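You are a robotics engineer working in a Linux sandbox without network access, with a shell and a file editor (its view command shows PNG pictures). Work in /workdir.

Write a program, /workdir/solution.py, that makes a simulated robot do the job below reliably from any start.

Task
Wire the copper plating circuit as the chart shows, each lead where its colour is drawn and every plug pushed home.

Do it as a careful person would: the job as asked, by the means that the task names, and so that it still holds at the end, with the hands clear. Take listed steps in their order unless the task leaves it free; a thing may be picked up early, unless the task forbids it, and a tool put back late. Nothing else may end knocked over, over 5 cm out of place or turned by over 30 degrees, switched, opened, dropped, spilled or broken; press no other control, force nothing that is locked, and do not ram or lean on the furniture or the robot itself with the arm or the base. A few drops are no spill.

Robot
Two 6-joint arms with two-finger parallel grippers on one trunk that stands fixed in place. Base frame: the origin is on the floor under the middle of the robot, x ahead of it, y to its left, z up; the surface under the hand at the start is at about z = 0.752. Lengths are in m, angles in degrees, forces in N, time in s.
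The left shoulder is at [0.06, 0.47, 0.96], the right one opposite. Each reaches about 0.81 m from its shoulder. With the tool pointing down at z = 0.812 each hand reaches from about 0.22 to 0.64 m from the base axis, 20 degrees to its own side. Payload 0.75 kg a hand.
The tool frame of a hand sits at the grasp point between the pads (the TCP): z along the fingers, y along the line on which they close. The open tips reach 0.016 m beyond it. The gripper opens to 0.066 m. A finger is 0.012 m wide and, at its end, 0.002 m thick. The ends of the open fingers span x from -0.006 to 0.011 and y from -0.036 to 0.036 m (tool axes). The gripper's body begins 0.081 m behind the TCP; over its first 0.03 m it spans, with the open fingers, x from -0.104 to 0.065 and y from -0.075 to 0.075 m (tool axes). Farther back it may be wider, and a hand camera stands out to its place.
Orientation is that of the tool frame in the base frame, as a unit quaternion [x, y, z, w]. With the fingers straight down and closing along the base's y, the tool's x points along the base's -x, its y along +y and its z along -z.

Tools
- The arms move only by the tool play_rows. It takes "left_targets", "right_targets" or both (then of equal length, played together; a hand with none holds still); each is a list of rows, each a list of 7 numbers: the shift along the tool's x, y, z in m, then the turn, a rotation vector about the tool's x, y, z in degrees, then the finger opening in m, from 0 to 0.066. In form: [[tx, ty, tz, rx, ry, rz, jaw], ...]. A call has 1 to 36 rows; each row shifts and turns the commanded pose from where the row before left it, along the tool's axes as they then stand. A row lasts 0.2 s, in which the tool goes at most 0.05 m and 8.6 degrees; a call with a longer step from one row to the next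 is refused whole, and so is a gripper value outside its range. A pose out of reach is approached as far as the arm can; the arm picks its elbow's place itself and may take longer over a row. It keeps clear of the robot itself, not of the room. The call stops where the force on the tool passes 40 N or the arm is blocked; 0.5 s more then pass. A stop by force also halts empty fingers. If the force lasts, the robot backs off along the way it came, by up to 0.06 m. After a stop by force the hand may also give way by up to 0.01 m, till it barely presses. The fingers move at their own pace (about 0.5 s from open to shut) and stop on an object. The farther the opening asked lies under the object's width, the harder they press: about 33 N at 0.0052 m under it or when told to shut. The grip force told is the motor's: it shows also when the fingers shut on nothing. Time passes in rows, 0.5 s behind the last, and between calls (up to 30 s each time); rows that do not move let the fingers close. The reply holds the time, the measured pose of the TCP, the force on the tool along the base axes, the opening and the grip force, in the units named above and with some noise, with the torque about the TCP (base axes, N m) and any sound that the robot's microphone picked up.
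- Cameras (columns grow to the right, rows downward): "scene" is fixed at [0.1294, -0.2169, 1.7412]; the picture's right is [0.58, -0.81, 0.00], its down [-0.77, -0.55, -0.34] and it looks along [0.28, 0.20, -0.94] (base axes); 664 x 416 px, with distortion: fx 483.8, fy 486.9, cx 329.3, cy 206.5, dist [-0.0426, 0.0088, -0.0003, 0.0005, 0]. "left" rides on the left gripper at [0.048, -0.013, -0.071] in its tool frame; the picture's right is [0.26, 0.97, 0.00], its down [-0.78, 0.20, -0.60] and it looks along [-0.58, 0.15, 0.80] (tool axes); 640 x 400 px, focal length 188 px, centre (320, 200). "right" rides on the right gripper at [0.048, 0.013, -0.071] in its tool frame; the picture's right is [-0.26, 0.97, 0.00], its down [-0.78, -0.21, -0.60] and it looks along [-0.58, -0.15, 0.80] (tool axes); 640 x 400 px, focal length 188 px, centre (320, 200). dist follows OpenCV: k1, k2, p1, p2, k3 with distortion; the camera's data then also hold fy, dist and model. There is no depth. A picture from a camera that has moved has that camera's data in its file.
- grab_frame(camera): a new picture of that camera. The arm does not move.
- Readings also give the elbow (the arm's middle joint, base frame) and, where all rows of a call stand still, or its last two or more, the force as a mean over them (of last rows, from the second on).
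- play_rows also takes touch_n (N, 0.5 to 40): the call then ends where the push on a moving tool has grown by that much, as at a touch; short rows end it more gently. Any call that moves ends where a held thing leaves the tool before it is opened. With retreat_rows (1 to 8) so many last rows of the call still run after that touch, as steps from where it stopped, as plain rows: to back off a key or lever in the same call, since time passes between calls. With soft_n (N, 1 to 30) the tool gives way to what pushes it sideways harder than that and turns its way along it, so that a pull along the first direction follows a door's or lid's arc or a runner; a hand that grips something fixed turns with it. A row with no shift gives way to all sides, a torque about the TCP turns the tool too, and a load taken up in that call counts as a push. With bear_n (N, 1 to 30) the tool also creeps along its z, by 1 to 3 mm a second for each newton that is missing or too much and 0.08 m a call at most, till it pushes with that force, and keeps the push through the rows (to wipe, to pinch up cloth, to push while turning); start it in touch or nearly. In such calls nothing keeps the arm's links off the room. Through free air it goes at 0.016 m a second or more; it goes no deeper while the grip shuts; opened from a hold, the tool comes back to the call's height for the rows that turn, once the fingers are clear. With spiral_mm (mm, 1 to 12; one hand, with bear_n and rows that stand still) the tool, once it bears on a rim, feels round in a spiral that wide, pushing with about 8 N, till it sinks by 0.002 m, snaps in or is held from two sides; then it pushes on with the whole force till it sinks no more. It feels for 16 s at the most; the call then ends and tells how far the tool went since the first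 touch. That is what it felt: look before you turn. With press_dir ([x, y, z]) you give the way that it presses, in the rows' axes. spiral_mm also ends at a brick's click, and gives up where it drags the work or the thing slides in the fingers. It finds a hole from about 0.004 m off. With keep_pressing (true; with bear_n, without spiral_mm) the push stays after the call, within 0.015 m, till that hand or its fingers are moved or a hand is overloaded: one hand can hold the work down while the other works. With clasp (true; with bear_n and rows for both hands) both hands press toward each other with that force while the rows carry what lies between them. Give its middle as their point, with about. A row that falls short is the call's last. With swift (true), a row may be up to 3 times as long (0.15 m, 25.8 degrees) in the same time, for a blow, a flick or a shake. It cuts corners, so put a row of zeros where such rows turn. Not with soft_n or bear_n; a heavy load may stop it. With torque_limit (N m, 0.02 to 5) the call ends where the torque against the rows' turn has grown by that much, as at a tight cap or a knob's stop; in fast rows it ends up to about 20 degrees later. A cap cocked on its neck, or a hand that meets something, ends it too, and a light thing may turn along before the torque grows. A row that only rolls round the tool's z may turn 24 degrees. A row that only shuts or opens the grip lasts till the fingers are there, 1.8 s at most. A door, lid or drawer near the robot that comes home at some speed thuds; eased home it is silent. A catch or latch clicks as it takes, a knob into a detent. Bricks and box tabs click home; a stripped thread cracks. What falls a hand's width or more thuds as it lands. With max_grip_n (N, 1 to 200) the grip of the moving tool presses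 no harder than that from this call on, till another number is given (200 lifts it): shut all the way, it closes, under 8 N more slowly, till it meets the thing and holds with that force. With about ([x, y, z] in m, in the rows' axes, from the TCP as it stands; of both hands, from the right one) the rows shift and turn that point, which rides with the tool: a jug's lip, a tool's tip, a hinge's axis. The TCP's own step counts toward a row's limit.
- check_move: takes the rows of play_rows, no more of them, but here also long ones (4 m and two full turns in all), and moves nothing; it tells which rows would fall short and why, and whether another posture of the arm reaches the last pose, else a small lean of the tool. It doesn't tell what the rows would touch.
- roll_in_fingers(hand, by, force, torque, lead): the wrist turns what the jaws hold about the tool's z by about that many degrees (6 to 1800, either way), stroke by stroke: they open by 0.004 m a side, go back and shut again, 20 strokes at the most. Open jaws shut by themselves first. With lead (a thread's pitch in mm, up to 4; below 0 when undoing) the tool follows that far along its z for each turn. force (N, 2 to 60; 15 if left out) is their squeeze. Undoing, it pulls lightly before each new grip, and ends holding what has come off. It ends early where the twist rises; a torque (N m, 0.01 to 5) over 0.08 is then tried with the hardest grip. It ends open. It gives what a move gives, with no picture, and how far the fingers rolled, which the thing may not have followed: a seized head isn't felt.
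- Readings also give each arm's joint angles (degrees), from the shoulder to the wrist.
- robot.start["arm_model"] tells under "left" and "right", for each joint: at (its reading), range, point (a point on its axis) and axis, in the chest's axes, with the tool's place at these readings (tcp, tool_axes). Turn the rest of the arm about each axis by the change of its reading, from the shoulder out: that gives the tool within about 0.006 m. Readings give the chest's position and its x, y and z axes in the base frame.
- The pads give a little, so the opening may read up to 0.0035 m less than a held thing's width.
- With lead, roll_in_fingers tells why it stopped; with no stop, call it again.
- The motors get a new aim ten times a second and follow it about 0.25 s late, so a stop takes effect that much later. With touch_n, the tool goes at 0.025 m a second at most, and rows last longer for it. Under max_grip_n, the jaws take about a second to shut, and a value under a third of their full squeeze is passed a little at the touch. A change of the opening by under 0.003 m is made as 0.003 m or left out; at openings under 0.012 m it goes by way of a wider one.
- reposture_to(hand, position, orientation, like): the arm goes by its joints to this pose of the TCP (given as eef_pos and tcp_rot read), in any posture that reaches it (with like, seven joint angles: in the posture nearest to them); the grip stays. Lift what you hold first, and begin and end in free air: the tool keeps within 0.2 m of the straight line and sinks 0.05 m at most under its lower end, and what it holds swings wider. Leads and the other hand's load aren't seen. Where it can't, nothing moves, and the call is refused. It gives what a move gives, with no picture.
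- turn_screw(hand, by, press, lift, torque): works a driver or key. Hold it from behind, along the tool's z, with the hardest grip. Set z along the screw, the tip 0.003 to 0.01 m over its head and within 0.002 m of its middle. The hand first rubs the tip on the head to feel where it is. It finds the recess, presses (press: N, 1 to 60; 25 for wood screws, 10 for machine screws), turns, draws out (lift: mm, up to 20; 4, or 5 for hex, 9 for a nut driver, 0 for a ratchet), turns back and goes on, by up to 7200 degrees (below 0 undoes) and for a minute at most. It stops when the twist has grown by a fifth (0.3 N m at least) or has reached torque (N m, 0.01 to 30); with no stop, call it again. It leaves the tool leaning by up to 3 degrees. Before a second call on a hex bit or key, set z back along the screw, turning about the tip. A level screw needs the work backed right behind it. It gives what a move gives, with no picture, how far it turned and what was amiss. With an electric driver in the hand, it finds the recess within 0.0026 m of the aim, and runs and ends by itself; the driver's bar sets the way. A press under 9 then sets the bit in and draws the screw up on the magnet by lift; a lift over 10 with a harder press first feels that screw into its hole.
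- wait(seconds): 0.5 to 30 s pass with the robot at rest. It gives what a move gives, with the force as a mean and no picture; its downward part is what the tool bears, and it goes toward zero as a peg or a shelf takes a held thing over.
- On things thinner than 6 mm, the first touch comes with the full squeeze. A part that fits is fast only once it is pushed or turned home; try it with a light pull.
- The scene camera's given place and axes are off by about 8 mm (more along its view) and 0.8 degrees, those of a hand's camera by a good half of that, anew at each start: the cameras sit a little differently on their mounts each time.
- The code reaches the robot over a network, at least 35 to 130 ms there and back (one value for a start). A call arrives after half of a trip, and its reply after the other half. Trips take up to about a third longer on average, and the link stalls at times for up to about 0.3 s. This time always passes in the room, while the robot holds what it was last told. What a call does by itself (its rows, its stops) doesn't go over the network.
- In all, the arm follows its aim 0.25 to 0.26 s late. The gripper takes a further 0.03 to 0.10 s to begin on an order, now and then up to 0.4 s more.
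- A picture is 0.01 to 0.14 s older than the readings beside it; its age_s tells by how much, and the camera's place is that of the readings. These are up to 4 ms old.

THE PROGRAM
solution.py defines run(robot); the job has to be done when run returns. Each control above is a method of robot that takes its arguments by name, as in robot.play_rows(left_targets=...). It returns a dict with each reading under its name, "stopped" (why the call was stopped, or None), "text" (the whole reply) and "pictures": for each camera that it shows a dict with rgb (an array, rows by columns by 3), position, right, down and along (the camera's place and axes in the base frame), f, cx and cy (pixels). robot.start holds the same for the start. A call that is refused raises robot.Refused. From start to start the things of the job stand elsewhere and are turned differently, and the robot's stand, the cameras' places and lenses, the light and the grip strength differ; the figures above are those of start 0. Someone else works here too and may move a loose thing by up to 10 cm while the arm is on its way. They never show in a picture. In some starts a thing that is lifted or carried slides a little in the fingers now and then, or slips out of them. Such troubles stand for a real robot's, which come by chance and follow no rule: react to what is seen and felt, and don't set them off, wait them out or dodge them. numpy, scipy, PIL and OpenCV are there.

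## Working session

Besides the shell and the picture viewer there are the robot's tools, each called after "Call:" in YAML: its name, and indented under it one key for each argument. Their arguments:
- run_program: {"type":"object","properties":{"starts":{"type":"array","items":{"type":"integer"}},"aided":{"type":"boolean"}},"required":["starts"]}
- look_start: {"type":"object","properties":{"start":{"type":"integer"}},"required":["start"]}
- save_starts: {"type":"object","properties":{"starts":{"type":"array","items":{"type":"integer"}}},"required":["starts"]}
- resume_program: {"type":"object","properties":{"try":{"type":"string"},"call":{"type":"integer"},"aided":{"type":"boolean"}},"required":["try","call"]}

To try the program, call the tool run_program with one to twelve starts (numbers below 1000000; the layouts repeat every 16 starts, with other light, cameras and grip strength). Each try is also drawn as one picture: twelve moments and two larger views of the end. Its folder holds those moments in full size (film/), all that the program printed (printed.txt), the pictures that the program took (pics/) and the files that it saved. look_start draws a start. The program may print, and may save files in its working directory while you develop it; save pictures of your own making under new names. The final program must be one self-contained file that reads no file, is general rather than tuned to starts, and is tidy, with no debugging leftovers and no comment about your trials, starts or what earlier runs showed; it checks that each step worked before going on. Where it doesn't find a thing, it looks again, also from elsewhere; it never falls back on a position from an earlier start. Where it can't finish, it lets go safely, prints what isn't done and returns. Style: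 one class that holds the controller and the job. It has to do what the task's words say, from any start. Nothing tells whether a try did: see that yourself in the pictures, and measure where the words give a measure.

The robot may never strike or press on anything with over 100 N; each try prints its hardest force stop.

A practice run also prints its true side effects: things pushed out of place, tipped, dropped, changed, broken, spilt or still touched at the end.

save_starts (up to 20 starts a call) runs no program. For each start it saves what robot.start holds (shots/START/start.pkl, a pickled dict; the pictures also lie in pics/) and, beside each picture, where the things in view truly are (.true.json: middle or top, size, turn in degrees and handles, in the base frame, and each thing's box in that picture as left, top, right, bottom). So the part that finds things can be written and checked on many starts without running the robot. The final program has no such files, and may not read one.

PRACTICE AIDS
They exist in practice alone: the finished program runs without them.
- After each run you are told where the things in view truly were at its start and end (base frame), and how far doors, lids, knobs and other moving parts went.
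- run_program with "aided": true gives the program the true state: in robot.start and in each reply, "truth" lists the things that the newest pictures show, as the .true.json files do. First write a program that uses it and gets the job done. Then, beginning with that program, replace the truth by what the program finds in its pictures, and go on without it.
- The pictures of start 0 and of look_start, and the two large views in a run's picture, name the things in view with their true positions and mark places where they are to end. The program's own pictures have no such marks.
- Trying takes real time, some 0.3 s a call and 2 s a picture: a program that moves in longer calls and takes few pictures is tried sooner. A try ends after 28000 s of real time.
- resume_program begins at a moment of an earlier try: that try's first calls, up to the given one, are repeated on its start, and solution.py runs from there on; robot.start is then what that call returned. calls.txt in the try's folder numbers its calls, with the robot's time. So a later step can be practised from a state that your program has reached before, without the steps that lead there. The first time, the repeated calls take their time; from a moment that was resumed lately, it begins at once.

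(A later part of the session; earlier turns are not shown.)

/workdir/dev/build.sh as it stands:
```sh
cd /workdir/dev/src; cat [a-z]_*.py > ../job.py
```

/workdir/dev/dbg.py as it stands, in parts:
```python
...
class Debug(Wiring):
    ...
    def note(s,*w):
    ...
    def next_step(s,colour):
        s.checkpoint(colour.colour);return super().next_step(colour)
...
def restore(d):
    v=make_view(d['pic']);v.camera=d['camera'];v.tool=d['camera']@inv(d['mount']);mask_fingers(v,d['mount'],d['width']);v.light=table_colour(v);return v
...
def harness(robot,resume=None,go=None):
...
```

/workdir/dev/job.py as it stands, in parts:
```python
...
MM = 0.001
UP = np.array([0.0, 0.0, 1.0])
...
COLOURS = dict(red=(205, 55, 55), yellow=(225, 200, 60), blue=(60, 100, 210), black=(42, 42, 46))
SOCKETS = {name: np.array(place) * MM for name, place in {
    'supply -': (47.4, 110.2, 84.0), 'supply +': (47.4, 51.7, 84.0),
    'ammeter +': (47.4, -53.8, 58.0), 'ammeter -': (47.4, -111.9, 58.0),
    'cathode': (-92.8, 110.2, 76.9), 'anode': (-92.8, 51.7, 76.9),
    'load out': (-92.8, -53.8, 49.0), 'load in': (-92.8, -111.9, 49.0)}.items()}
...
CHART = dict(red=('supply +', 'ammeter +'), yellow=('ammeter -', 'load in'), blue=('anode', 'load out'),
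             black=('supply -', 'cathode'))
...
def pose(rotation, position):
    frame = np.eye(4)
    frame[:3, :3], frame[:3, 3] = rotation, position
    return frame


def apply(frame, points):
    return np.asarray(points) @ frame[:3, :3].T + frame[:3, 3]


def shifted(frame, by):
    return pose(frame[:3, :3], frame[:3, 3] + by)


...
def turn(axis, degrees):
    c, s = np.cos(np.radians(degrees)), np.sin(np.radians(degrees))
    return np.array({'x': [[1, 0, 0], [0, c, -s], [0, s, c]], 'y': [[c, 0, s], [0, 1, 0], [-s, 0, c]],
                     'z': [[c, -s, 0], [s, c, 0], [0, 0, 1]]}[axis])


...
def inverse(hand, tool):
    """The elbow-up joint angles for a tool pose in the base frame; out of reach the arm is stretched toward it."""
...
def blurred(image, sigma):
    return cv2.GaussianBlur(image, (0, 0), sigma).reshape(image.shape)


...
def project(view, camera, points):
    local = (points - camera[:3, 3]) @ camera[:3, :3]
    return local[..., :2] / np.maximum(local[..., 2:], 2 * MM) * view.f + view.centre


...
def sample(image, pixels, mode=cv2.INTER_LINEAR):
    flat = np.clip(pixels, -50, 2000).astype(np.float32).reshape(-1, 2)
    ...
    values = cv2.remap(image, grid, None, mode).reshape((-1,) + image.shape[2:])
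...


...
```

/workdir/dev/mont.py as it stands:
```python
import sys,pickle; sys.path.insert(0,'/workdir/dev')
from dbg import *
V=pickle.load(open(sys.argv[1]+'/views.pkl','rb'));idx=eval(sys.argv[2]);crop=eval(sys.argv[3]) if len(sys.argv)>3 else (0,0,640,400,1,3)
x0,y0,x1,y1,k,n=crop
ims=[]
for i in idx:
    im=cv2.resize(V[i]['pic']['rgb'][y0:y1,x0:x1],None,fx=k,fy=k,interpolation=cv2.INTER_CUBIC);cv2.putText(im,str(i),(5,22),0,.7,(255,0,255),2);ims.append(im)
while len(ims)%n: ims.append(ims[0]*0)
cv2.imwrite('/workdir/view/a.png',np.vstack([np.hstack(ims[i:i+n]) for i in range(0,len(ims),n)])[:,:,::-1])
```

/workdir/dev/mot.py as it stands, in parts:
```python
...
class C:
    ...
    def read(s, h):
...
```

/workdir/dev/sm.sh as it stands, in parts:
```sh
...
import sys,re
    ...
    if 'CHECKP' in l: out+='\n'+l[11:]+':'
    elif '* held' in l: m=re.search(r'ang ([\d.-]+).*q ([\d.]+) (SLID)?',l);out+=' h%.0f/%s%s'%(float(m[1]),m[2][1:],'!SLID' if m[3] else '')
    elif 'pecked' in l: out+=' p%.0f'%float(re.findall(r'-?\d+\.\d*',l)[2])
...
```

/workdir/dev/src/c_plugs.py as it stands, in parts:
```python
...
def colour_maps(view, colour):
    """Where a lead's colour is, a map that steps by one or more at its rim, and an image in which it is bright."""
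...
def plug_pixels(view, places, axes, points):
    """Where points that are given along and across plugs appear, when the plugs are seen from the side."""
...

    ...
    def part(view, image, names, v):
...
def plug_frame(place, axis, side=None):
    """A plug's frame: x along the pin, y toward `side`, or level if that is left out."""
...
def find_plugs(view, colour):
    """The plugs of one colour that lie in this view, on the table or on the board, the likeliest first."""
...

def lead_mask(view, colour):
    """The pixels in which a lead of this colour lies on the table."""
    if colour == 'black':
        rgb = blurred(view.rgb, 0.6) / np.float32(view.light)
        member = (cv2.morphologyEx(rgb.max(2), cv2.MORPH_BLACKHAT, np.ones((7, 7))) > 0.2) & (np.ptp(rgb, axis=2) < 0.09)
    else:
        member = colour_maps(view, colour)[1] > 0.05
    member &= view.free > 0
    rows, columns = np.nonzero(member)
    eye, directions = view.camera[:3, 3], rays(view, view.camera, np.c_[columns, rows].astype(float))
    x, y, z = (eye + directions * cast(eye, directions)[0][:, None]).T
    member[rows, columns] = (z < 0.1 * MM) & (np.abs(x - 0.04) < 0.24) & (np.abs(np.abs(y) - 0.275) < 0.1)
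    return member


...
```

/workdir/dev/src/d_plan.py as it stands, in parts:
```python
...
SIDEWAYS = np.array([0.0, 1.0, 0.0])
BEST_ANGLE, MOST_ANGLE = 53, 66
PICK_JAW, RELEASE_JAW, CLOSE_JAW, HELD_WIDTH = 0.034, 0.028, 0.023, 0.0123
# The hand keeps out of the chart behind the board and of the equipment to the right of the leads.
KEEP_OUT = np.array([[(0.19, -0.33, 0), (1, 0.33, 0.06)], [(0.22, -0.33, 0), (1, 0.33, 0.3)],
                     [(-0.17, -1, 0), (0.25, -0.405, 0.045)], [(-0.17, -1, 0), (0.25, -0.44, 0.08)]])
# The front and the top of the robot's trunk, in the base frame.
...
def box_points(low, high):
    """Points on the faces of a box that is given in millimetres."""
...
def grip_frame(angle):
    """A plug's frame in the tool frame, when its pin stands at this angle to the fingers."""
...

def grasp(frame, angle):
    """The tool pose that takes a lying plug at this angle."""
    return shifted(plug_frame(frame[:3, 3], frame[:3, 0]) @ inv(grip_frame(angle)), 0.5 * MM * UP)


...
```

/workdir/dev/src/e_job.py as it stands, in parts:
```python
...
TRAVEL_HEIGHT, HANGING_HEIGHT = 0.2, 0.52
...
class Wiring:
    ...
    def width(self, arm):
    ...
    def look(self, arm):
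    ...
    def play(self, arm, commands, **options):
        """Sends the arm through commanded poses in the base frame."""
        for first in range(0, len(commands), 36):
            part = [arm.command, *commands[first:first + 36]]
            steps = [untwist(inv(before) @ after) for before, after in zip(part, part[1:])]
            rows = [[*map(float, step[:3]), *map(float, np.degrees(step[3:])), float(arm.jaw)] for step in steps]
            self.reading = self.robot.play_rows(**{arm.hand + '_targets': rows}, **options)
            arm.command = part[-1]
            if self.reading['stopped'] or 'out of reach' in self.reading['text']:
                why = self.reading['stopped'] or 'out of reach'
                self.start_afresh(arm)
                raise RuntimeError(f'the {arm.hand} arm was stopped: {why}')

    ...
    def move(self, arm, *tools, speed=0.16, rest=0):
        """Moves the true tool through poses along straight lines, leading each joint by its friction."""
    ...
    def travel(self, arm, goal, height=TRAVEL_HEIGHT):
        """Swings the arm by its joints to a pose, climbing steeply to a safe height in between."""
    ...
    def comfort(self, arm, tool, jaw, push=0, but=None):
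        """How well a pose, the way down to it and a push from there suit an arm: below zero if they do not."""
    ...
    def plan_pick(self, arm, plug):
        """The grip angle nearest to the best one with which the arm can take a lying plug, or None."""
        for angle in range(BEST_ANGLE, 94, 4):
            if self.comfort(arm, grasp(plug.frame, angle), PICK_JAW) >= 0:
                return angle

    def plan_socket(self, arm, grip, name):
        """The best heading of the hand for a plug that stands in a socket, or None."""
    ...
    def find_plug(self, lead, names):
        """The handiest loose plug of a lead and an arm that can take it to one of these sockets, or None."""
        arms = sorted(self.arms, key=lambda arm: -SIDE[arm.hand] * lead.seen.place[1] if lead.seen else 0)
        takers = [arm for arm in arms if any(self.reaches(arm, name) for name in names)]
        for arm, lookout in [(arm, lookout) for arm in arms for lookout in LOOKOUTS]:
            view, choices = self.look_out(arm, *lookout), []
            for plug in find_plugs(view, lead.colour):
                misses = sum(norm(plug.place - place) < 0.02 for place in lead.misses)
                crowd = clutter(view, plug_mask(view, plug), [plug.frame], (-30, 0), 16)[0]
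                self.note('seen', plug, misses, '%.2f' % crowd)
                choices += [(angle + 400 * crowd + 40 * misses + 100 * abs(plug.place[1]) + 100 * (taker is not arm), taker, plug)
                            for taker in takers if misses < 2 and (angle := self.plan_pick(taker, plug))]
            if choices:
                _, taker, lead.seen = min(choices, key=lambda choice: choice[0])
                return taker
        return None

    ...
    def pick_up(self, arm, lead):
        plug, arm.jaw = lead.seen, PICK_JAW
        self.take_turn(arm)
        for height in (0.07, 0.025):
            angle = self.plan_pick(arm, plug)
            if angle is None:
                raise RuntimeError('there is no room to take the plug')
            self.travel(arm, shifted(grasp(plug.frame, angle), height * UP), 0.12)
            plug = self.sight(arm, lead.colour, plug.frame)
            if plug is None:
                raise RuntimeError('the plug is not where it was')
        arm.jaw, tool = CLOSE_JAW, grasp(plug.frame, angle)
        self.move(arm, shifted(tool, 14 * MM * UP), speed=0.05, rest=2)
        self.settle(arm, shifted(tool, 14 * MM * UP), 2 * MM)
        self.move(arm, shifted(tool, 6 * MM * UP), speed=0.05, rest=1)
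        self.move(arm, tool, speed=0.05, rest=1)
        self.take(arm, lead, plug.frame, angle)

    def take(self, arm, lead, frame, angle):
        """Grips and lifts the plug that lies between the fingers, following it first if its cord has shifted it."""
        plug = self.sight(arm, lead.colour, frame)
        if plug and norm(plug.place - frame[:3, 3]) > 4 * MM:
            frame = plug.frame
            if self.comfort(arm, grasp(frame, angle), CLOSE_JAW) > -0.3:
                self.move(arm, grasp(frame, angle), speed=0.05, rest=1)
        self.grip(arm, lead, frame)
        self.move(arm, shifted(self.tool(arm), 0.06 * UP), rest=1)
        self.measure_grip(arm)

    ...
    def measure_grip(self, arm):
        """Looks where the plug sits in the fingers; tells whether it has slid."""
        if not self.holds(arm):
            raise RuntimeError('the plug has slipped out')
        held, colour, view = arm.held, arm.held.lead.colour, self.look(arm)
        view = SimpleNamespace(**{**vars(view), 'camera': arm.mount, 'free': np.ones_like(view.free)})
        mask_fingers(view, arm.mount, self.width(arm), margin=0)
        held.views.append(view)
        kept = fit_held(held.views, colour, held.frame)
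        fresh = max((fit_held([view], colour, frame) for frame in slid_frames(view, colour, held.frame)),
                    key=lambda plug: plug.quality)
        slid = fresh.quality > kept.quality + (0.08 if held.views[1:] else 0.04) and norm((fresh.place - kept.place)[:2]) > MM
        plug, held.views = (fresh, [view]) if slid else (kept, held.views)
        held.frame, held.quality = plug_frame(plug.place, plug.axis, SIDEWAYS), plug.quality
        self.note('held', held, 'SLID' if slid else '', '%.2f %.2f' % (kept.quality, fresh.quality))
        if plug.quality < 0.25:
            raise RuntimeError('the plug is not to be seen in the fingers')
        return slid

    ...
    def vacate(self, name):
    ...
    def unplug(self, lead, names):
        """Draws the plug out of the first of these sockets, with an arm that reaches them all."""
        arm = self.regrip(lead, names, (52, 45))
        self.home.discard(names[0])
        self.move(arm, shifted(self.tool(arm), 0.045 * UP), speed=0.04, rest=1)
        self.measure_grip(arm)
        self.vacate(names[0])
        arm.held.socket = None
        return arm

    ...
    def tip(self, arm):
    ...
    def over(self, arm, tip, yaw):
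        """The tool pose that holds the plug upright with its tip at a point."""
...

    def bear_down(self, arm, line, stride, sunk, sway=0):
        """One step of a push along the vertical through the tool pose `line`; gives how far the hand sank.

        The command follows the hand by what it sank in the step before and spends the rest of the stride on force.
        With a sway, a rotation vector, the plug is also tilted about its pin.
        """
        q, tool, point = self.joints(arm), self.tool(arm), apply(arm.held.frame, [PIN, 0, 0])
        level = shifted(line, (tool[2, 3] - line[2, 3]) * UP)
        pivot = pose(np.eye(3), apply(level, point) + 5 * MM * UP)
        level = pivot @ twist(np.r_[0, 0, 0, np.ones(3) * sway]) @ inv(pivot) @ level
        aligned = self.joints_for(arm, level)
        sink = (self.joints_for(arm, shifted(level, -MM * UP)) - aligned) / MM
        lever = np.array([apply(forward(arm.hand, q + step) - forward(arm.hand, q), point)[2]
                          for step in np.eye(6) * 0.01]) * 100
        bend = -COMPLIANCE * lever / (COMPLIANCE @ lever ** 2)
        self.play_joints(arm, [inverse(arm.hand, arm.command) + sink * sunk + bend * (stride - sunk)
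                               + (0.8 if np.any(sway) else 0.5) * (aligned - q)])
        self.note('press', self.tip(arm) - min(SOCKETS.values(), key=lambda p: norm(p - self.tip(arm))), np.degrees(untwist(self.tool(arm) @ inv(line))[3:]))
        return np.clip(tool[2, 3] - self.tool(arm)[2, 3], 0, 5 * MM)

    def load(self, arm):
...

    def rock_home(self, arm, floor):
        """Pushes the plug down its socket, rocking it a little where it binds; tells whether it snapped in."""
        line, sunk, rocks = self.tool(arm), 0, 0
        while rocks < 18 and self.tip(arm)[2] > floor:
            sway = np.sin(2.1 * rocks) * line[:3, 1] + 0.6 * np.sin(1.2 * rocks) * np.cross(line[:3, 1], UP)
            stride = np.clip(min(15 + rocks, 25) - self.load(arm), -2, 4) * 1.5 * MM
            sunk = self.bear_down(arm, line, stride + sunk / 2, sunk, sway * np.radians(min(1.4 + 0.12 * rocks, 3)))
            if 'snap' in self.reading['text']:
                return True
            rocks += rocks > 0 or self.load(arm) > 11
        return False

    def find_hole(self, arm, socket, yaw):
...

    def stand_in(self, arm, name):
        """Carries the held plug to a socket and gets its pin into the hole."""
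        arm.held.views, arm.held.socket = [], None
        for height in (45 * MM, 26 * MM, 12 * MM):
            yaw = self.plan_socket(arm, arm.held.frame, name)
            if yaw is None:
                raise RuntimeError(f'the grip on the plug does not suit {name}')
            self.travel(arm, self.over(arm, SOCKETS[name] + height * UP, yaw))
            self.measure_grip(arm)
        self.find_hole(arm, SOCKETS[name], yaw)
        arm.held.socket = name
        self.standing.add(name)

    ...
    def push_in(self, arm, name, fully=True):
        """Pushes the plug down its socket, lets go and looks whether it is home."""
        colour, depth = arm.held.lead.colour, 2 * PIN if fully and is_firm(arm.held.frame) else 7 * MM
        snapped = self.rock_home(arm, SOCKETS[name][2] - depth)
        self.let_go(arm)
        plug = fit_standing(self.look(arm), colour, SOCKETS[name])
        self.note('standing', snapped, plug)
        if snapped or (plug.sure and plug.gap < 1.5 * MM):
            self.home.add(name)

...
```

```bash
cd /workdir/dev; cp -r src src_019; python3 - <<'E'
def sub(path,*pairs):
    s=open(path).read()
    for a,b in pairs:
        assert s.count(a)==1,(s.count(a),a)
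        s=s.replace(a,b)
    open(path,'w').write(s)
sub('src/d_plan.py',('''def grasp(frame, angle):
    """The tool pose that takes a lying plug at this angle."""
    return shifted(plug_frame(frame[:3, 3], frame[:3, 0]) @ inv(grip_frame(angle)), 0.5 * MM * UP)
''','''def grasp(frame, angle, roll=0):
    """The tool pose that takes a lying plug at this angle, with the hand rolled sideways about the plug."""
    rolled = plug_frame(frame[:3, 3], frame[:3, 0]) @ pose(turn('x', roll), np.zeros(3))
    return shifted(rolled @ inv(grip_frame(angle)), (0.5 + abs(roll) / 7) * MM * UP)
'''),('''BEST_ANGLE, MOST_ANGLE = 53, 66
''','''BEST_ANGLE, MOST_ANGLE = 53, 66
# The angles and rolls at which a lying plug may be taken, each after its cost, the best first.
LEANS = sorted((angle + 2 * abs(roll), (angle, roll))
               for angle in range(BEST_ANGLE, 94, 4) for roll in range(-24, 25, 12))
'''))
sub('src/c_plugs.py',('''def lead_mask(view, colour):
    """The pixels in which a lead of this colour lies on the table."""
    if colour == 'black':
        rgb = blurred(view.rgb, 0.6) / np.float32(view.light)
        member = (cv2.morphologyEx(rgb.max(2), cv2.MORPH_BLACKHAT, np.ones((7, 7))) > 0.2) & (np.ptp(rgb, axis=2) < 0.09)
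    else:
        member = colour_maps(view, colour)[1] > 0.05
    member &= view.free > 0
''','''def cord_mask(view, colour, width):
    """The pixels that may show a cord of this colour and of less than that width."""
    if colour != 'black':
        return colour_maps(view, colour)[1] > 0.05
    rgb = blurred(view.rgb, 0.6) / np.float32(view.light)
    narrow = cv2.morphologyEx(rgb.max(2), cv2.MORPH_BLACKHAT, np.ones((width, width)))
    return (narrow > 0.2) & (np.ptp(rgb, axis=2) < 0.09)


def cord_at_pin(view, frame, standing):
    """Whether a cord crosses the pin of a plug at this frame, where the plug's body could pinch it."""
    unknown = np.ones_like(view.free)
    for name, place in SOCKETS.items():
        corners = place + box_points((-10, -10, 0), (10, 10, 42 * (name in standing)))
        if apply(inv(view.camera), corners)[:, 2].min() > 0.02:
            cv2.fillConvexPoly(unknown, cv2.convexHull(np.int32(project(view, view.camera, corners))), 0)
    lanes = [(along, side * across) for side in (-1, 1) for across in (3.5, 5, 6.5, 8) for along in np.arange(3, 36) / 2]
    pixels = plug_pixels(view, frame[:3, 3], frame[:3, 0], np.array(lanes) * MM).reshape(8, -1, 2)
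    near = [cv2.morphologyEx(cord_mask(view, colour, 11) * unknown, cv2.MORPH_OPEN, np.ones((3, 3))) for colour in COLOURS]
    return any((sample(np.float32(cord), pixels).sum(1) > 1).sum() >= 7 for cord in near)


def lead_mask(view, colour):
    """The pixels in which a lead of this colour lies on the table."""
    member = cord_mask(view, colour, 7) & (view.free > 0)
'''))
sub('src/e_job.py',
('''            arm.command = part[-1]
''','''            arm.command = part[-1]
            if arm.held and 'snap' in self.reading['text']:
                self.home.add(min(arm.held.lead.sockets, key=lambda name: norm(SOCKETS[name] - self.tip(arm))))
'''),
('''        """The grip angle nearest to the best one with which the arm can take a lying plug, or None."""
        for angle in range(BEST_ANGLE, 94, 4):
            if self.comfort(arm, grasp(plug.frame, angle), PICK_JAW) >= 0:
                return angle
''','''        """The cost of the best lean with which the arm can take a lying plug, and that lean; or None."""
        return next((pick for pick in LEANS if self.comfort(arm, grasp(plug.frame, *pick[1]), PICK_JAW) >= 0), None)
'''),
('''        """The handiest loose plug of a lead and an arm that can take it to one of these sockets, or None."""
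''','''        """Finds the handiest loose plug of a lead; gives an arm that can take it to one of these sockets, or None.

        The lead counts as astray unless its other plug is seen to lie well clear of the board.
        """
'''),
('''            for plug in find_plugs(view, lead.colour):
                misses''','''            plugs = find_plugs(view, lead.colour)
            for plug in plugs:
                misses'''),
('''                choices += [(angle + 400 * crowd + 40 * misses + 100 * abs(plug.place[1]) + 100 * (taker is not arm), taker, plug)
                            for taker in takers if misses < 2 and (angle := self.plan_pick(taker, plug))]
''','''                cost = 400 * crowd + 40 * misses + 200 * abs(plug.place[1])
                choices += [(cost + pick[0] + 100 * (taker is not arm), taker, plug)
                            for taker in takers if misses < 2 and (pick := self.plan_pick(taker, plug))]
'''),
('''key=lambda choice: choice[0])
                return taker''','''key=lambda choice: choice[0])
                lead.astray |= all(plug is lead.seen or abs(plug.place[1]) < 0.225 for plug in plugs)
                return taker'''),
('''            angle = self.plan_pick(arm, plug)
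            if angle is None:
                raise RuntimeError('there is no room to take the plug')
            self.travel(arm, shifted(grasp(plug.frame, angle), height * UP), 0.12)
''','''            _, lean = self.plan_pick(arm, plug) or (None, None)
            if lean is None:
                raise RuntimeError('there is no room to take the plug')
            self.note('lean', lean)
            self.travel(arm, shifted(grasp(plug.frame, *lean), height * UP), 0.12)
'''),
("CLOSE_JAW, grasp(plug.frame, angle)","CLOSE_JAW, grasp(plug.frame, *lean)"),
("self.take(arm, lead, plug.frame, angle)","self.take(arm, lead, plug.frame, *lean)"),
("def take(self, arm, lead, frame, angle):","def take(self, arm, lead, frame, *lean):"),
('''            if self.comfort(arm, grasp(frame, angle), CLOSE_JAW) > -0.3:
                self.move(arm, grasp(frame, angle), speed=0.05, rest=1)''','''            if self.comfort(arm, grasp(frame, *lean), CLOSE_JAW) > -0.3:
                self.move(arm, grasp(frame, *lean), speed=0.05, rest=1)'''),
('''        held, colour, view = arm.held, arm.held.lead.colour, self.look(arm)
        view = SimpleNamespace(**{**vars(view), 'camera': arm.mount, 'free': np.ones_like(view.free)})
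''','''        held, colour, scene = arm.held, arm.held.lead.colour, self.look(arm)
        view = SimpleNamespace(**{**vars(scene), 'camera': arm.mount, 'free': np.ones_like(scene.free)})
'''),
('''        self.note('held', held, 'SLID' if slid else '', '%.2f %.2f' % (kept.quality, fresh.quality))
''','''        held.snagged = cord_at_pin(scene, scene.camera @ inv(arm.mount) @ held.frame, self.standing)
        self.note('held', held, 'SLID' if slid else '', '%.2f %.2f' % (kept.quality, fresh.quality), 'CORD' * held.snagged)
'''),
('''        self.home.discard(names[0])
        self.move(arm, shifted(self.tool(arm), 0.045 * UP), speed=0.04, rest=1)
        self.measure_grip(arm)
        self.vacate(names[0])
''','''        name, top = names[0], SOCKETS[names[0]][2]
        self.home.discard(name)
        if self.tip(arm)[2] < top - 11 * MM:
            self.rock(arm, name, -1, top - 8 * MM)
        self.move(arm, shifted(self.tool(arm), (top + 0.035 - self.tip(arm)[2]) * UP), speed=0.04, rest=1)
        if self.tip(arm)[2] < top:
            raise RuntimeError(f'the plug did not come out of {name}')
        self.measure_grip(arm)
        self.vacate(name)
'''),
('''    def bear_down(self, arm, line, stride, sunk, sway=0):
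        """One step of a push along the vertical through the tool pose `line`; gives how far the hand sank.

        The command follows the hand by what it sank in the step before and spends the rest of the stride on force.
''','''    def bear_down(self, arm, line, stride, sunk, sway=0, way=1):
        """One step of a push (way 1) or pull (way -1) along the vertical through a tool pose; gives how far it went.

        The command follows the hand by what it went in the step before and spends the rest of the stride on force.
'''),
("inverse(arm.hand, arm.command) + sink * sunk + bend * (stride - sunk)","inverse(arm.hand, arm.command) + way * (sink * sunk + bend * (stride - sunk))"),
("np.clip(tool[2, 3] - self.tool(arm)[2, 3], 0, 5 * MM)","np.clip(way * (tool[2, 3] - self.tool(arm)[2, 3]), 0, 5 * MM)"),
('''    def rock_home(self, arm, floor):
        """Pushes the plug down its socket, rocking it a little where it binds; tells whether it snapped in."""
        line, sunk, rocks = self.tool(arm), 0, 0
        while rocks < 18 and self.tip(arm)[2] > floor:
            sway = np.sin(2.1 * rocks) * line[:3, 1] + 0.6 * np.sin(1.2 * rocks) * np.cross(line[:3, 1], UP)
            stride = np.clip(min(15 + rocks, 25) - self.load(arm), -2, 4) * 1.5 * MM
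            sunk = self.bear_down(arm, line, stride + sunk / 2, sunk, sway * np.radians(min(1.4 + 0.12 * rocks, 3)))
            if 'snap' in self.reading['text']:
                return True
            rocks += rocks > 0 or self.load(arm) > 11
        return False
''','''    def rock(self, arm, name, way, level):
        """Works the plug down (way 1) or up its socket to a level or till it snaps in, rocking it where it binds."""
        line, sunk, rocks = self.tool(arm), 0, 0
        while rocks < 18 and way * (self.tip(arm)[2] - level) > 0 and name not in self.home:
            force, binding = (min(15 + rocks, 25), 11) if way > 0 else (11, 5)
            sway = np.sin(2.1 * rocks) * line[:3, 1] + 0.6 * np.sin(1.2 * rocks) * np.cross(line[:3, 1], UP)
            sway *= np.radians(min(1.4 + 0.12 * rocks, 3) if way > 0 else 2.5)
            stride = np.clip(force - way * self.load(arm), -2, 4) * 1.5 * MM
            sunk = self.bear_down(arm, line, stride + sunk / 2, sunk, sway, way)
            rocks += rocks > 0 or way * self.load(arm) > binding
'''),
('''    def stand_in(self, arm, name):
        """Carries the held plug to a socket and gets its pin into the hole."""
        arm.held.views, arm.held.socket = [], None
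        for height in (45 * MM, 26 * MM, 12 * MM):
            yaw = self.plan_socket(arm, arm.held.frame, name)
            if yaw is None:
                raise RuntimeError(f'the grip on the plug does not suit {name}')
            self.travel(arm, self.over(arm, SOCKETS[name] + height * UP, yaw))
            self.measure_grip(arm)
        self.find_hole''','''    def come_down(self, arm, name, beyond):
        """Brings the held plug close over a socket, coming down that far beyond it; gives the hand's heading."""
        arm.held.views = []
        for ahead, height in ((beyond, 45 * MM), (beyond, 24 * MM), (0, 12 * MM)):
            yaw = self.plan_socket(arm, arm.held.frame, name)
            if yaw is None:
                raise RuntimeError(f'the grip on the plug does not suit {name}')
            above = self.over(arm, SOCKETS[name] + height * UP, yaw)
            tool = shifted(above, turn('z', yaw) @ [ahead, 0, 0])
            tool = tool if self.comfort(arm, tool, HELD_WIDTH) >= 0 else above
            self.travel(arm, tool, 0 if arm.held.views else TRAVEL_HEIGHT)
            self.measure_grip(arm)
        return yaw

    def stand_in(self, arm, name):
        """Carries the held plug to a socket and gets its pin into the hole, from another side if a cord is in the way."""
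        yaw = self.come_down(arm, name, 0)
        for beyond in (0.03, -0.035, 0):
            if arm.held.snagged:
                self.move(arm, shifted(self.tool(arm), 0.09 * UP))
                yaw = self.come_down(arm, name, beyond)
        self.find_hole'''),
('''        snapped = self.rock_home(arm, SOCKETS[name][2] - depth)
''','''        self.rock(arm, name, 1, SOCKETS[name][2] - depth)
'''),
('''        self.note('standing', snapped, plug)
        if snapped or (plug.sure and plug.gap < 1.5 * MM):''','''        self.note('standing', name in self.home, plug)
        if plug.sure and plug.gap < 1.5 * MM:'''),
)
s=open('sm.sh').read().replace("'!SLID' if m[3] else '')","('!SLID' if m[3] else '')+('!CORD' if 'CORD' in l else ''))").replace('\\|\\* held','\\|\\* lean.*[24])\\|\\* held');open('sm.sh','w').write(s)
E
sh build.sh; cd ..; cat > dev/t43.py <<'E'
import sys; sys.path.insert(0,'/workdir/dev')
from dbg import *
items=pickle.load(open('dev/t40.pkl','rb'));cur=None
for run,i,name in items:
    if cur!=run: V=pickle.load(open(run+'/views.pkl','rb'));cur=run
    d=V[i];v=restore(d)
    if cord_at_pin(v,v.tool@d['held']['frame'],d['standing']): print(run,i,name)
E
python3 dev/t43.py
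```

```text
runs/018_start146 25 ammeter -
runs/018_start154 36 ammeter -
runs/018_start154 44 load in
runs/018_start154 60 anode
runs/018_start157 37 ammeter -
runs/018_start157 45 load in
runs/019_start145 39 ammeter -
runs/019_start145 60 load in
runs/019_start147 27 ammeter -
runs/019_start148 29 ammeter -
runs/019_start150 34 ammeter -
runs/019_start150 54 load out
runs/019_start150 84 supply -
runs/019_start150 98 cathode
runs/019_start155 30 ammeter -
runs/019_start155 39 load in
runs/019_start156 36 ammeter -
runs/019_start156 54 anode
runs/019_start156 79 supply -
runs/019_start158 56 anode
runs/019_start158 63 load out
runs/019_start159 34 ammeter -
runs/019_start159 43 load in
runs/019_start160 38 load in
```

```bash
cd /workdir; python3 - <<'E'
p='dev/src/c_plugs.py';s=open(p).read()
a='''    near = [cv2.morphologyEx(cord_mask(view, colour, 11) * unknown, cv2.MORPH_OPEN, np.ones((3, 3))) for colour in COLOURS]
    return any((sample(np.float32(cord), pixels).sum(1) > 1).sum() >= 7 for cord in near)
'''
b='''    cords = [np.float32(cord_mask(view, colour, 11) * colour_maps(view, colour)[0] * unknown) for colour in COLOURS]
    near = [cv2.morphologyEx(cord, cv2.MORPH_OPEN, np.ones((3, 3))) for cord in cords]
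    return any((sample(cord, pixels).sum(1) > 1).sum() >= 7 for cord in near)
'''
assert a in s;open(p,'w').write(s.replace(a,b))
E
sh dev/build.sh; python3 dev/t43.py
cat > solution.py <<'E'
import sys
sys.path.insert(0, '/workdir/dev')
from dbg import *
def go(c):
    c.next_step(c.leads[3])
def run(robot):
    harness(robot,('019_start150',340),go)
E
```

```text
runs/018_start146 25 ammeter -
runs/018_start154 36 ammeter -
runs/018_start157 37 ammeter -
runs/018_start157 45 load in
runs/019_start150 54 load out
runs/019_start150 84 supply -
runs/019_start155 30 ammeter -
runs/019_start156 36 ammeter -
runs/019_start158 56 anode
runs/019_start158 63 load out
runs/019_start159 34 ammeter -
runs/019_start160 38 load in
```

Call:
resume_program:
  try: "019_start150"
  call: 340
  aided: true

```text
start 150: the program ran to its end; ended at 480 s after 44 calls; force stops 0; side effects: none; picture: runs/023_start150/film.png
truly, at the start (base frame, m): red test lead middle [0.539, 0.125, 0.742]; red banana plug middle [0.399, 0.15, 0.747], turned -95.0 degrees; red banana plug middle [0.395, 0.107, 0.747], turned -95.0 degrees; yellow test lead middle [0.488, -0.326, 0.743]; yellow banana plug middle [0.343, -0.309, 0.747], turned -88.0 degrees; yellow banana plug middle [0.345, -0.352, 0.747], turned -88.0 degrees; blue test lead middle [0.474, 0.188, 0.742]; blue banana plug middle [0.344, 0.222, 0.747], turned -114.0 degrees; blue banana plug middle [0.327, 0.181, 0.747], turned -114.0 degrees; black test lead middle [0.618, -0.45, 0.743]; black banana plug middle [0.491, -0.38, 0.747], turned -110.0 degrees; black banana plug middle [0.476, -0.421, 0.747], turned -110.0 degrees; centrifuge rotor middle [0.385, -0.575, 0.761], turned -90.0 degrees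; centrifuge lid middle [0.605, -0.575, 0.777], turned -90.0 degrees
truly, at the end (base frame, m): red test lead middle [0.555, -0.066, 0.843]; red banana plug middle [0.515, -0.152, 0.81], turned -115.0 degrees; red banana plug middle [0.515, -0.048, 0.836], turned 19.0 degrees; yellow test lead middle [0.5, -0.248, 0.804]; yellow banana plug middle [0.515, -0.21, 0.81], turned -89.0 degrees; yellow banana plug middle [0.376, -0.21, 0.8], turned -5.0 degrees; blue test lead middle [0.414, -0.133, 0.841]; blue banana plug middle [0.376, -0.048, 0.828], turned -10.0 degrees; blue banana plug middle [0.376, -0.152, 0.801], turned 0.0 degrees; black test lead middle [0.573, -0.16, 0.828]; black banana plug middle [0.515, 0.01, 0.836], turned -75.0 degrees; black banana plug middle [0.507, -0.376, 0.748], turned -24.0 degrees; wiring chart middle [0.757, 0.013, 0.873], turned -81.0 degrees; red bottle cap middle [0.565, 0.488, 0.76], turned -90.0 degrees
 home 7, calls 384, clock 480, real 104 []
```

```bash
cd /workdir; sh dev/sm.sh 023_start150; grep -n "look\|CORD" runs/023_start150/log.txt | cut -c1-100 | tail -20
```

```text
black 340: h61/.72 h54/.72 h55/.58 h55/.61 h55/.69 p-4 SNAP(#380 14N) s0.5/.77
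4:#343 look 0 right True q 0.47 n 214 s 0.2 [ 0.1 -0.4  0.4] [-0.  0. -0.]
10:#345 look 1 right True q 0.58 n 82 s 0.9 [ 1.4 -0.2  0.3] [0.1 0.1 0.1]
15:#347 look 2 right False None
21:#351 look 3 right False None
28:#354 look 4 right True q 0.47 n 90 s 0.2 [ 0.5 -0.1 -0.4] [0. 0. 0.]
35:#359 look 5 right False None
42:#362 look 6 right True q 0.51 n 105 s 0.4 [ 0.8 -0.4 -0.1] [0.1 0.  0. ]
46:#364 look 7 right True q 0.57 n 219 s 0.6 [ 0.9 -0.7 -0.1] [-0.   0.1 -0.1]
50:#366 look 8 right True q 0.50 n 222 s 0.3 [ 0.6 -0.3  0.4] [ 0.   0.1 -0. ]
54:#368 look 9 right True q 0.49 n 225 s 0.5 [ 0.7 -0.1  0.6] [0.1 0.  0.1]
75:#384 look 10 right True q 0.43 n 296 s 1.0 [ 0.9 -0.7 -0. ] [ 0.   0.2 -0. ]
```

```bash
cd /workdir; cat > dev/ed.py <<'E'
def sub(path,*pairs):
    s=open(path).read()
    for a,b in pairs:
        assert s.count(a)==1,(s.count(a),a)
        s=s.replace(a,b)
    open(path,'w').write(s)
E
cd dev; python3 - <<'E'
from ed import sub
sub('src/c_plugs.py',('def cord_at_pin(view, frame, standing):','def cord_at_pin(view, frame, colours, standing):'),
('Whether a cord crosses the pin of a plug at this frame, where the plug\'s body could pinch it.','Whether a cord of these colours crosses the pin of a plug at this frame, where the body could pinch it.'),
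('* unknown) for colour in COLOURS]','* unknown) for colour in colours]'))
sub('src/e_job.py',('''        held.snagged = cord_at_pin(scene, scene.camera @ inv(arm.mount) @ held.frame, self.standing)
''','''        near = [lead.colour for lead in self.leads if lead is held.lead or self.standing & set(lead.sockets)]
        held.snagged = cord_at_pin(scene, scene.camera @ inv(arm.mount) @ held.frame, near, self.standing)
'''))
E
sh build.sh; cat >> dbg.py <<'E'
def midway(c,run,call):
    """puts the controller into the state of holding a plug at a look of an earlier try"""
    d=[d for d in pickle.load(open('/workdir/runs/%s/views.pkl'%run,'rb')) if d['call']==call][0]
    H=[h for h in pickle.load(open('/workdir/runs/%s/hist.pkl'%run,'rb')) if h['n']<call]
    for a in c.arms: a.command=[h for h in H if h['hand']==a.hand][-1]['command']
    arm=[a for a in c.arms if a.hand==d['hand']][0];c.standing=set(d['standing']);c.home&=c.standing;c.robot.n=call;arm.jaw=0
    arm.held=SimpleNamespace(lead=[l for l in c.leads if l.colour==d['held']['colour']][0],frame=d['held']['frame'],views=[],socket=None)
    return arm
E
cd ..; cat > solution.py <<'E'
import sys
sys.path.insert(0, '/workdir/dev')
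from dbg import *
def go(c):
    arm=midway(c,'019_start150',368)
    c.stand_in(arm,'supply -');c.push_in(arm,'supply -')
def run(robot):
    harness(robot,('019_start150',400),go)
E
grep "look 54" runs/019_start150/log.txt; ls runs/019_start150 | grep state
```

```text
#245 look 54 left True q 0.34 n 385 s 0.5 [-0.8 -0.3 -0.8] [-0.1  0.  -0.1]
state_107.pkl
state_140.pkl
state_225.pkl
state_266.pkl
state_297.pkl
state_340.pkl
state_40.pkl
state_400.pkl
state_417.pkl
state_6.pkl
state_69.pkl
```

Call:
resume_program:
  try: "019_start150"
  call: 368
  aided: true

```text
start 150: the program ran to its end; ended at 498 s after 38 calls; force stops 0; side effects: none; picture: runs/024_start150/film.png
truly, at the start (base frame, m): red test lead middle [0.539, 0.125, 0.742]; red banana plug middle [0.399, 0.15, 0.747], turned -95.0 degrees; red banana plug middle [0.395, 0.107, 0.747], turned -95.0 degrees; yellow test lead middle [0.488, -0.326, 0.743]; yellow banana plug middle [0.343, -0.309, 0.747], turned -88.0 degrees; yellow banana plug middle [0.345, -0.352, 0.747], turned -88.0 degrees; blue test lead middle [0.474, 0.188, 0.742]; blue banana plug middle [0.344, 0.222, 0.747], turned -114.0 degrees; blue banana plug middle [0.327, 0.181, 0.747], turned -114.0 degrees; black test lead middle [0.618, -0.45, 0.743]; black banana plug middle [0.491, -0.38, 0.747], turned -110.0 degrees; black banana plug middle [0.476, -0.421, 0.747], turned -110.0 degrees; centrifuge rotor middle [0.385, -0.575, 0.761], turned -90.0 degrees; centrifuge lid middle [0.605, -0.575, 0.777], turned -90.0 degrees
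truly, at the end (base frame, m): red test lead middle [0.543, -0.047, 0.84]; red banana plug middle [0.515, -0.152, 0.81], turned -115.0 degrees; red banana plug middle [0.515, -0.048, 0.836], turned 19.0 degrees; yellow test lead middle [0.5, -0.248, 0.805]; yellow banana plug middle [0.515, -0.21, 0.81], turned -89.0 degrees; yellow banana plug middle [0.376, -0.21, 0.8], turned -5.0 degrees; blue test lead middle [0.414, -0.133, 0.841]; blue banana plug middle [0.376, -0.048, 0.828], turned -10.0 degrees; blue banana plug middle [0.376, -0.152, 0.801], turned 0.0 degrees; black test lead middle [0.576, -0.157, 0.818]; black banana plug middle [0.515, 0.01, 0.838], turned -73.0 degrees; black banana plug middle [0.51, -0.374, 0.749], turned -18.0 degrees; wiring chart middle [0.757, 0.013, 0.873], turned -81.0 degrees; red bottle cap middle [0.565, 0.488, 0.76], turned -90.0 degrees
 home 6, calls 406, clock 498, real 114 []
```

```bash
cd /workdir; sh dev/sm.sh 024_start150; python3 dev/mont.py runs/024_start150 "[0,1,2,3,4,5]" "(180,20,480,260,1.5,3)"
```

```text
 h54/.51!CORD h54/.53!CORD h54/.56 p-4 s3.1/.79Traceback (most recent call last):
  File "/workdir/dev/mont.py", line 7, in <module>
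    im=cv2.resize(V[i]['pic']['rgb'][y0:y1,x0:x1],None,fx=k,fy=k,interpolation=cv2.INTER_CUBIC);cv2.putText(im,str(i),(5,22),0,.7,(255,0,255),2);ims.append(im)
                  ~^^^
IndexError: list index out of range
```

View /workdir/view/a.png

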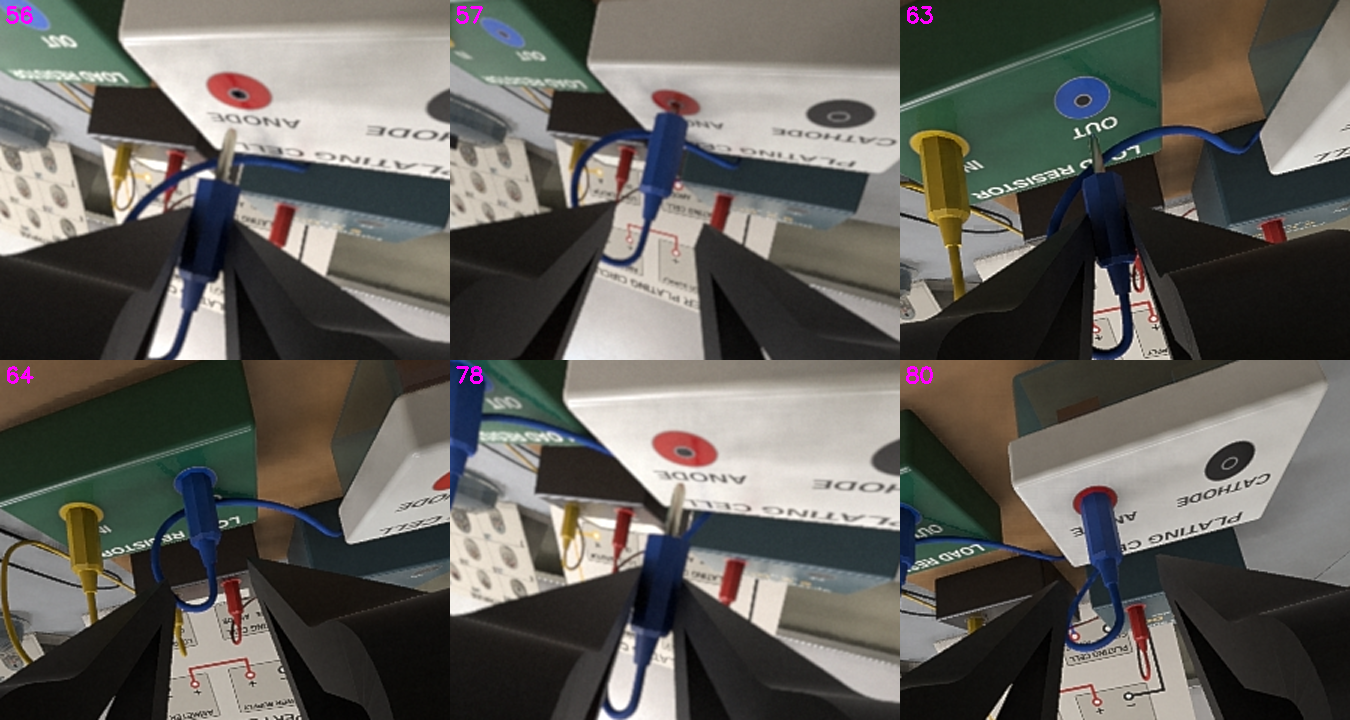

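```bash
cd /workdir; cat > dev/t44.py <<'E'
import sys; sys.path.insert(0,'/workdir/dev')
from dbg import *
V=pickle.load(open('runs/%s/views.pkl'%sys.argv[1],'rb'));ims=[]
for i in eval(sys.argv[2]):
    d=V[i];v=restore(d);im=cv2.resize(d['pic']['rgb'][60:220,240:400],None,fx=3,fy=3,interpolation=cv2.INTER_CUBIC)
    if d['held']:
        f=v.tool@d['held']['frame']
        lanes=[(a,s*b) for s in(-1,1) for b in(3.5,5,6.5,8) for a in np.arange(3,36,2)/2]
        for x,y in (plug_pixels(v,f[:3,3],f[:3,0],np.array(lanes)*MM)-[240,60]+.5)*3: cv2.circle(im,(int(x),int(y)),1,(0,255,0),-1)
    ims.append(im)
while len(ims)%3: ims.append(0*ims[0])
cv2.imwrite('view/a.png',np.vstack([np.hstack(ims[k:k+3]) for k in range(0,len(ims),3)])[...,::-1])
E
python3 dev/t44.py 024_start150 "[0,1,2]"
```

```text
(no output)
```

View /workdir/view/a.png

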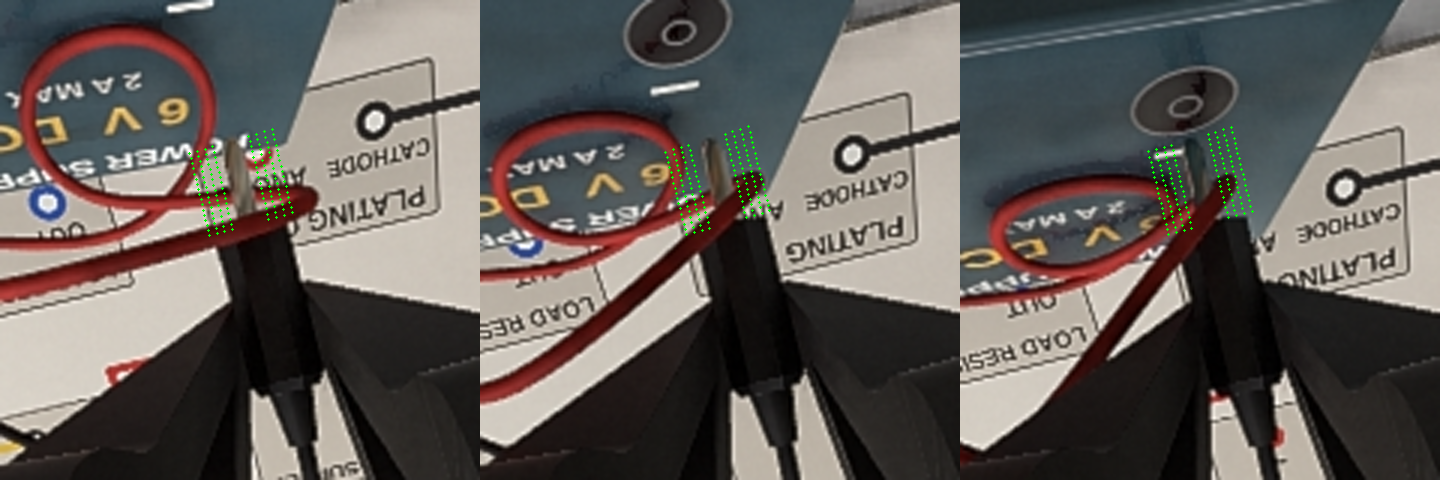

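```bash
cd /workdir/dev; python3 - <<'E'
from ed import sub
sub('src/c_plugs.py',('''    near = [cv2.morphologyEx(cord, cv2.MORPH_OPEN, np.ones((3, 3))) for cord in cords]
    return any((sample(cord, pixels).sum(1) > 1).sum() >= 7 for cord in near)
''','''    crossed = [sample(cv2.morphologyEx(cord, cv2.MORPH_OPEN, np.ones((3, 3))), pixels).sum(1) > 1 for cord in cords]
    return any(hits[0] and hits[4] and hits.sum() >= 5 for hits in crossed)
'''))
E
sh build.sh; cd ..; cat > dev/t43.py <<'E'
import sys; sys.path.insert(0,'/workdir/dev')
from dbg import *
items=pickle.load(open('dev/t40.pkl','rb'))+[('runs/024_start150',2,'x')];cur=None
for run,i,name in items:
    if cur!=run: V=pickle.load(open(run+'/views.pkl','rb'));cur=run
    o=[]
    for k in (i-1,i):
        d=V[k];v=restore(d);near=[c for c,s in CHART.items() if c==d['held']['colour'] or set(s)&d['standing']]
        o.append(cord_at_pin(v,v.tool@d['held']['frame'],near,d['standing']))
    if any(o): print(run,i,name,o)
E
python3 dev/t43.py
```

```text
runs/018_start146 33 load in [True, True]
runs/018_start154 44 load in [True, True]
runs/018_start157 61 load out [True, False]
runs/019_start145 48 load in [False, True]
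runs/019_start145 60 load in [False, True]
runs/019_start150 43 load in [False, True]
runs/019_start150 54 load out [True, True]
runs/019_start150 84 supply - [True, True]
runs/019_start158 56 anode [True, True]
runs/019_start158 63 load out [True, True]
runs/019_start165 58 anode [True, False]
runs/024_start150 2 x [True, True]
```

```bash
cd /workdir; python3 dev/t44.py 018_start146 "[33]"; cp view/a.png view/b.png; python3 dev/t44.py 019_start145 "[48]"; cp view/a.png view/c.png; python3 dev/t44.py 019_start150 "[43]"; python3 -c "
import cv2,numpy as np
cv2.imwrite('view/a.png',np.hstack([cv2.imread('view/%s.png'%n)[:,:480] for n in 'bca']))"
```

```text
(no output)
```

View /workdir/view/a.png

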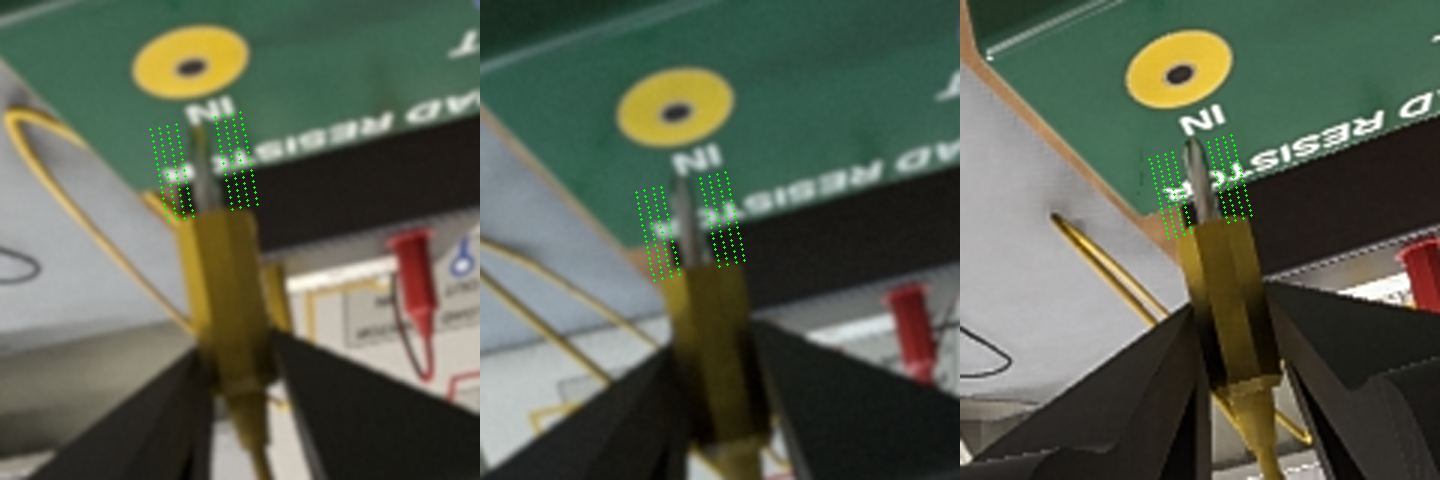

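```bash
cd /workdir; sed -i 's/np.arange(3, 36) \/ 2/np.arange(6, 36) \/ 2/' dev/src/c_plugs.py; sh dev/build.sh; python3 dev/t43.py
```

```text
runs/018_start157 61 load out [True, False]
runs/019_start150 54 load out [True, True]
runs/019_start150 84 supply - [True, True]
runs/019_start158 56 anode [True, True]
runs/019_start158 63 load out [True, True]
runs/024_start150 2 x [True, True]
```

Call:
resume_program:
  try: "019_start150"
  call: 368
  aided: true

```text
start 150: the program ran to its end; ended at 514 s after 55 calls; force stops 0; side effects: none; picture: runs/025_start150/film.png
truly, at the start (base frame, m): red test lead middle [0.539, 0.125, 0.742]; red banana plug middle [0.399, 0.15, 0.747], turned -95.0 degrees; red banana plug middle [0.395, 0.107, 0.747], turned -95.0 degrees; yellow test lead middle [0.488, -0.326, 0.743]; yellow banana plug middle [0.343, -0.309, 0.747], turned -88.0 degrees; yellow banana plug middle [0.345, -0.352, 0.747], turned -88.0 degrees; blue test lead middle [0.474, 0.188, 0.742]; blue banana plug middle [0.344, 0.222, 0.747], turned -114.0 degrees; blue banana plug middle [0.327, 0.181, 0.747], turned -114.0 degrees; black test lead middle [0.618, -0.45, 0.743]; black banana plug middle [0.491, -0.38, 0.747], turned -110.0 degrees; black banana plug middle [0.476, -0.421, 0.747], turned -110.0 degrees; centrifuge rotor middle [0.385, -0.575, 0.761], turned -90.0 degrees; centrifuge lid middle [0.605, -0.575, 0.777], turned -90.0 degrees
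truly, at the end (base frame, m): red test lead middle [0.545, -0.047, 0.848]; red banana plug middle [0.515, -0.152, 0.81], turned -115.0 degrees; red banana plug middle [0.515, -0.048, 0.836], turned 20.0 degrees; yellow test lead middle [0.5, -0.248, 0.805]; yellow banana plug middle [0.515, -0.21, 0.81], turned -89.0 degrees; yellow banana plug middle [0.376, -0.21, 0.8], turned -5.0 degrees; blue test lead middle [0.414, -0.133, 0.841]; blue banana plug middle [0.376, -0.048, 0.828], turned -10.0 degrees; blue banana plug middle [0.376, -0.152, 0.801], turned 0.0 degrees; black test lead middle [0.573, -0.16, 0.818]; black banana plug middle [0.515, 0.01, 0.836], turned -69.0 degrees; black banana plug middle [0.507, -0.379, 0.749], turned -19.0 degrees; wiring chart middle [0.757, 0.013, 0.873], turned -81.0 degrees; red bottle cap middle [0.565, 0.488, 0.76], turned -90.0 degrees
 home 7, calls 423, clock 513, real 157 []
```

```bash
cd /workdir; sh dev/sm.sh 025_start150; cat > solution.py <<'E'
import sys
sys.path.insert(0, '/workdir/dev')
from dbg import *
def go(c):
    arm=midway(c,'019_start150',245)
    c.stand_in(arm,'load out');c.push_in(arm,'load out')
def run(robot):
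    harness(robot,('019_start150',266),go)
E
```

```text
 h44/.55!SLID!CORD h45/.55 h50/.55 p0 p0 p0 p0 h52/.57 p0 p-5 SNAP(#419 11N) s-0.5/.71
```

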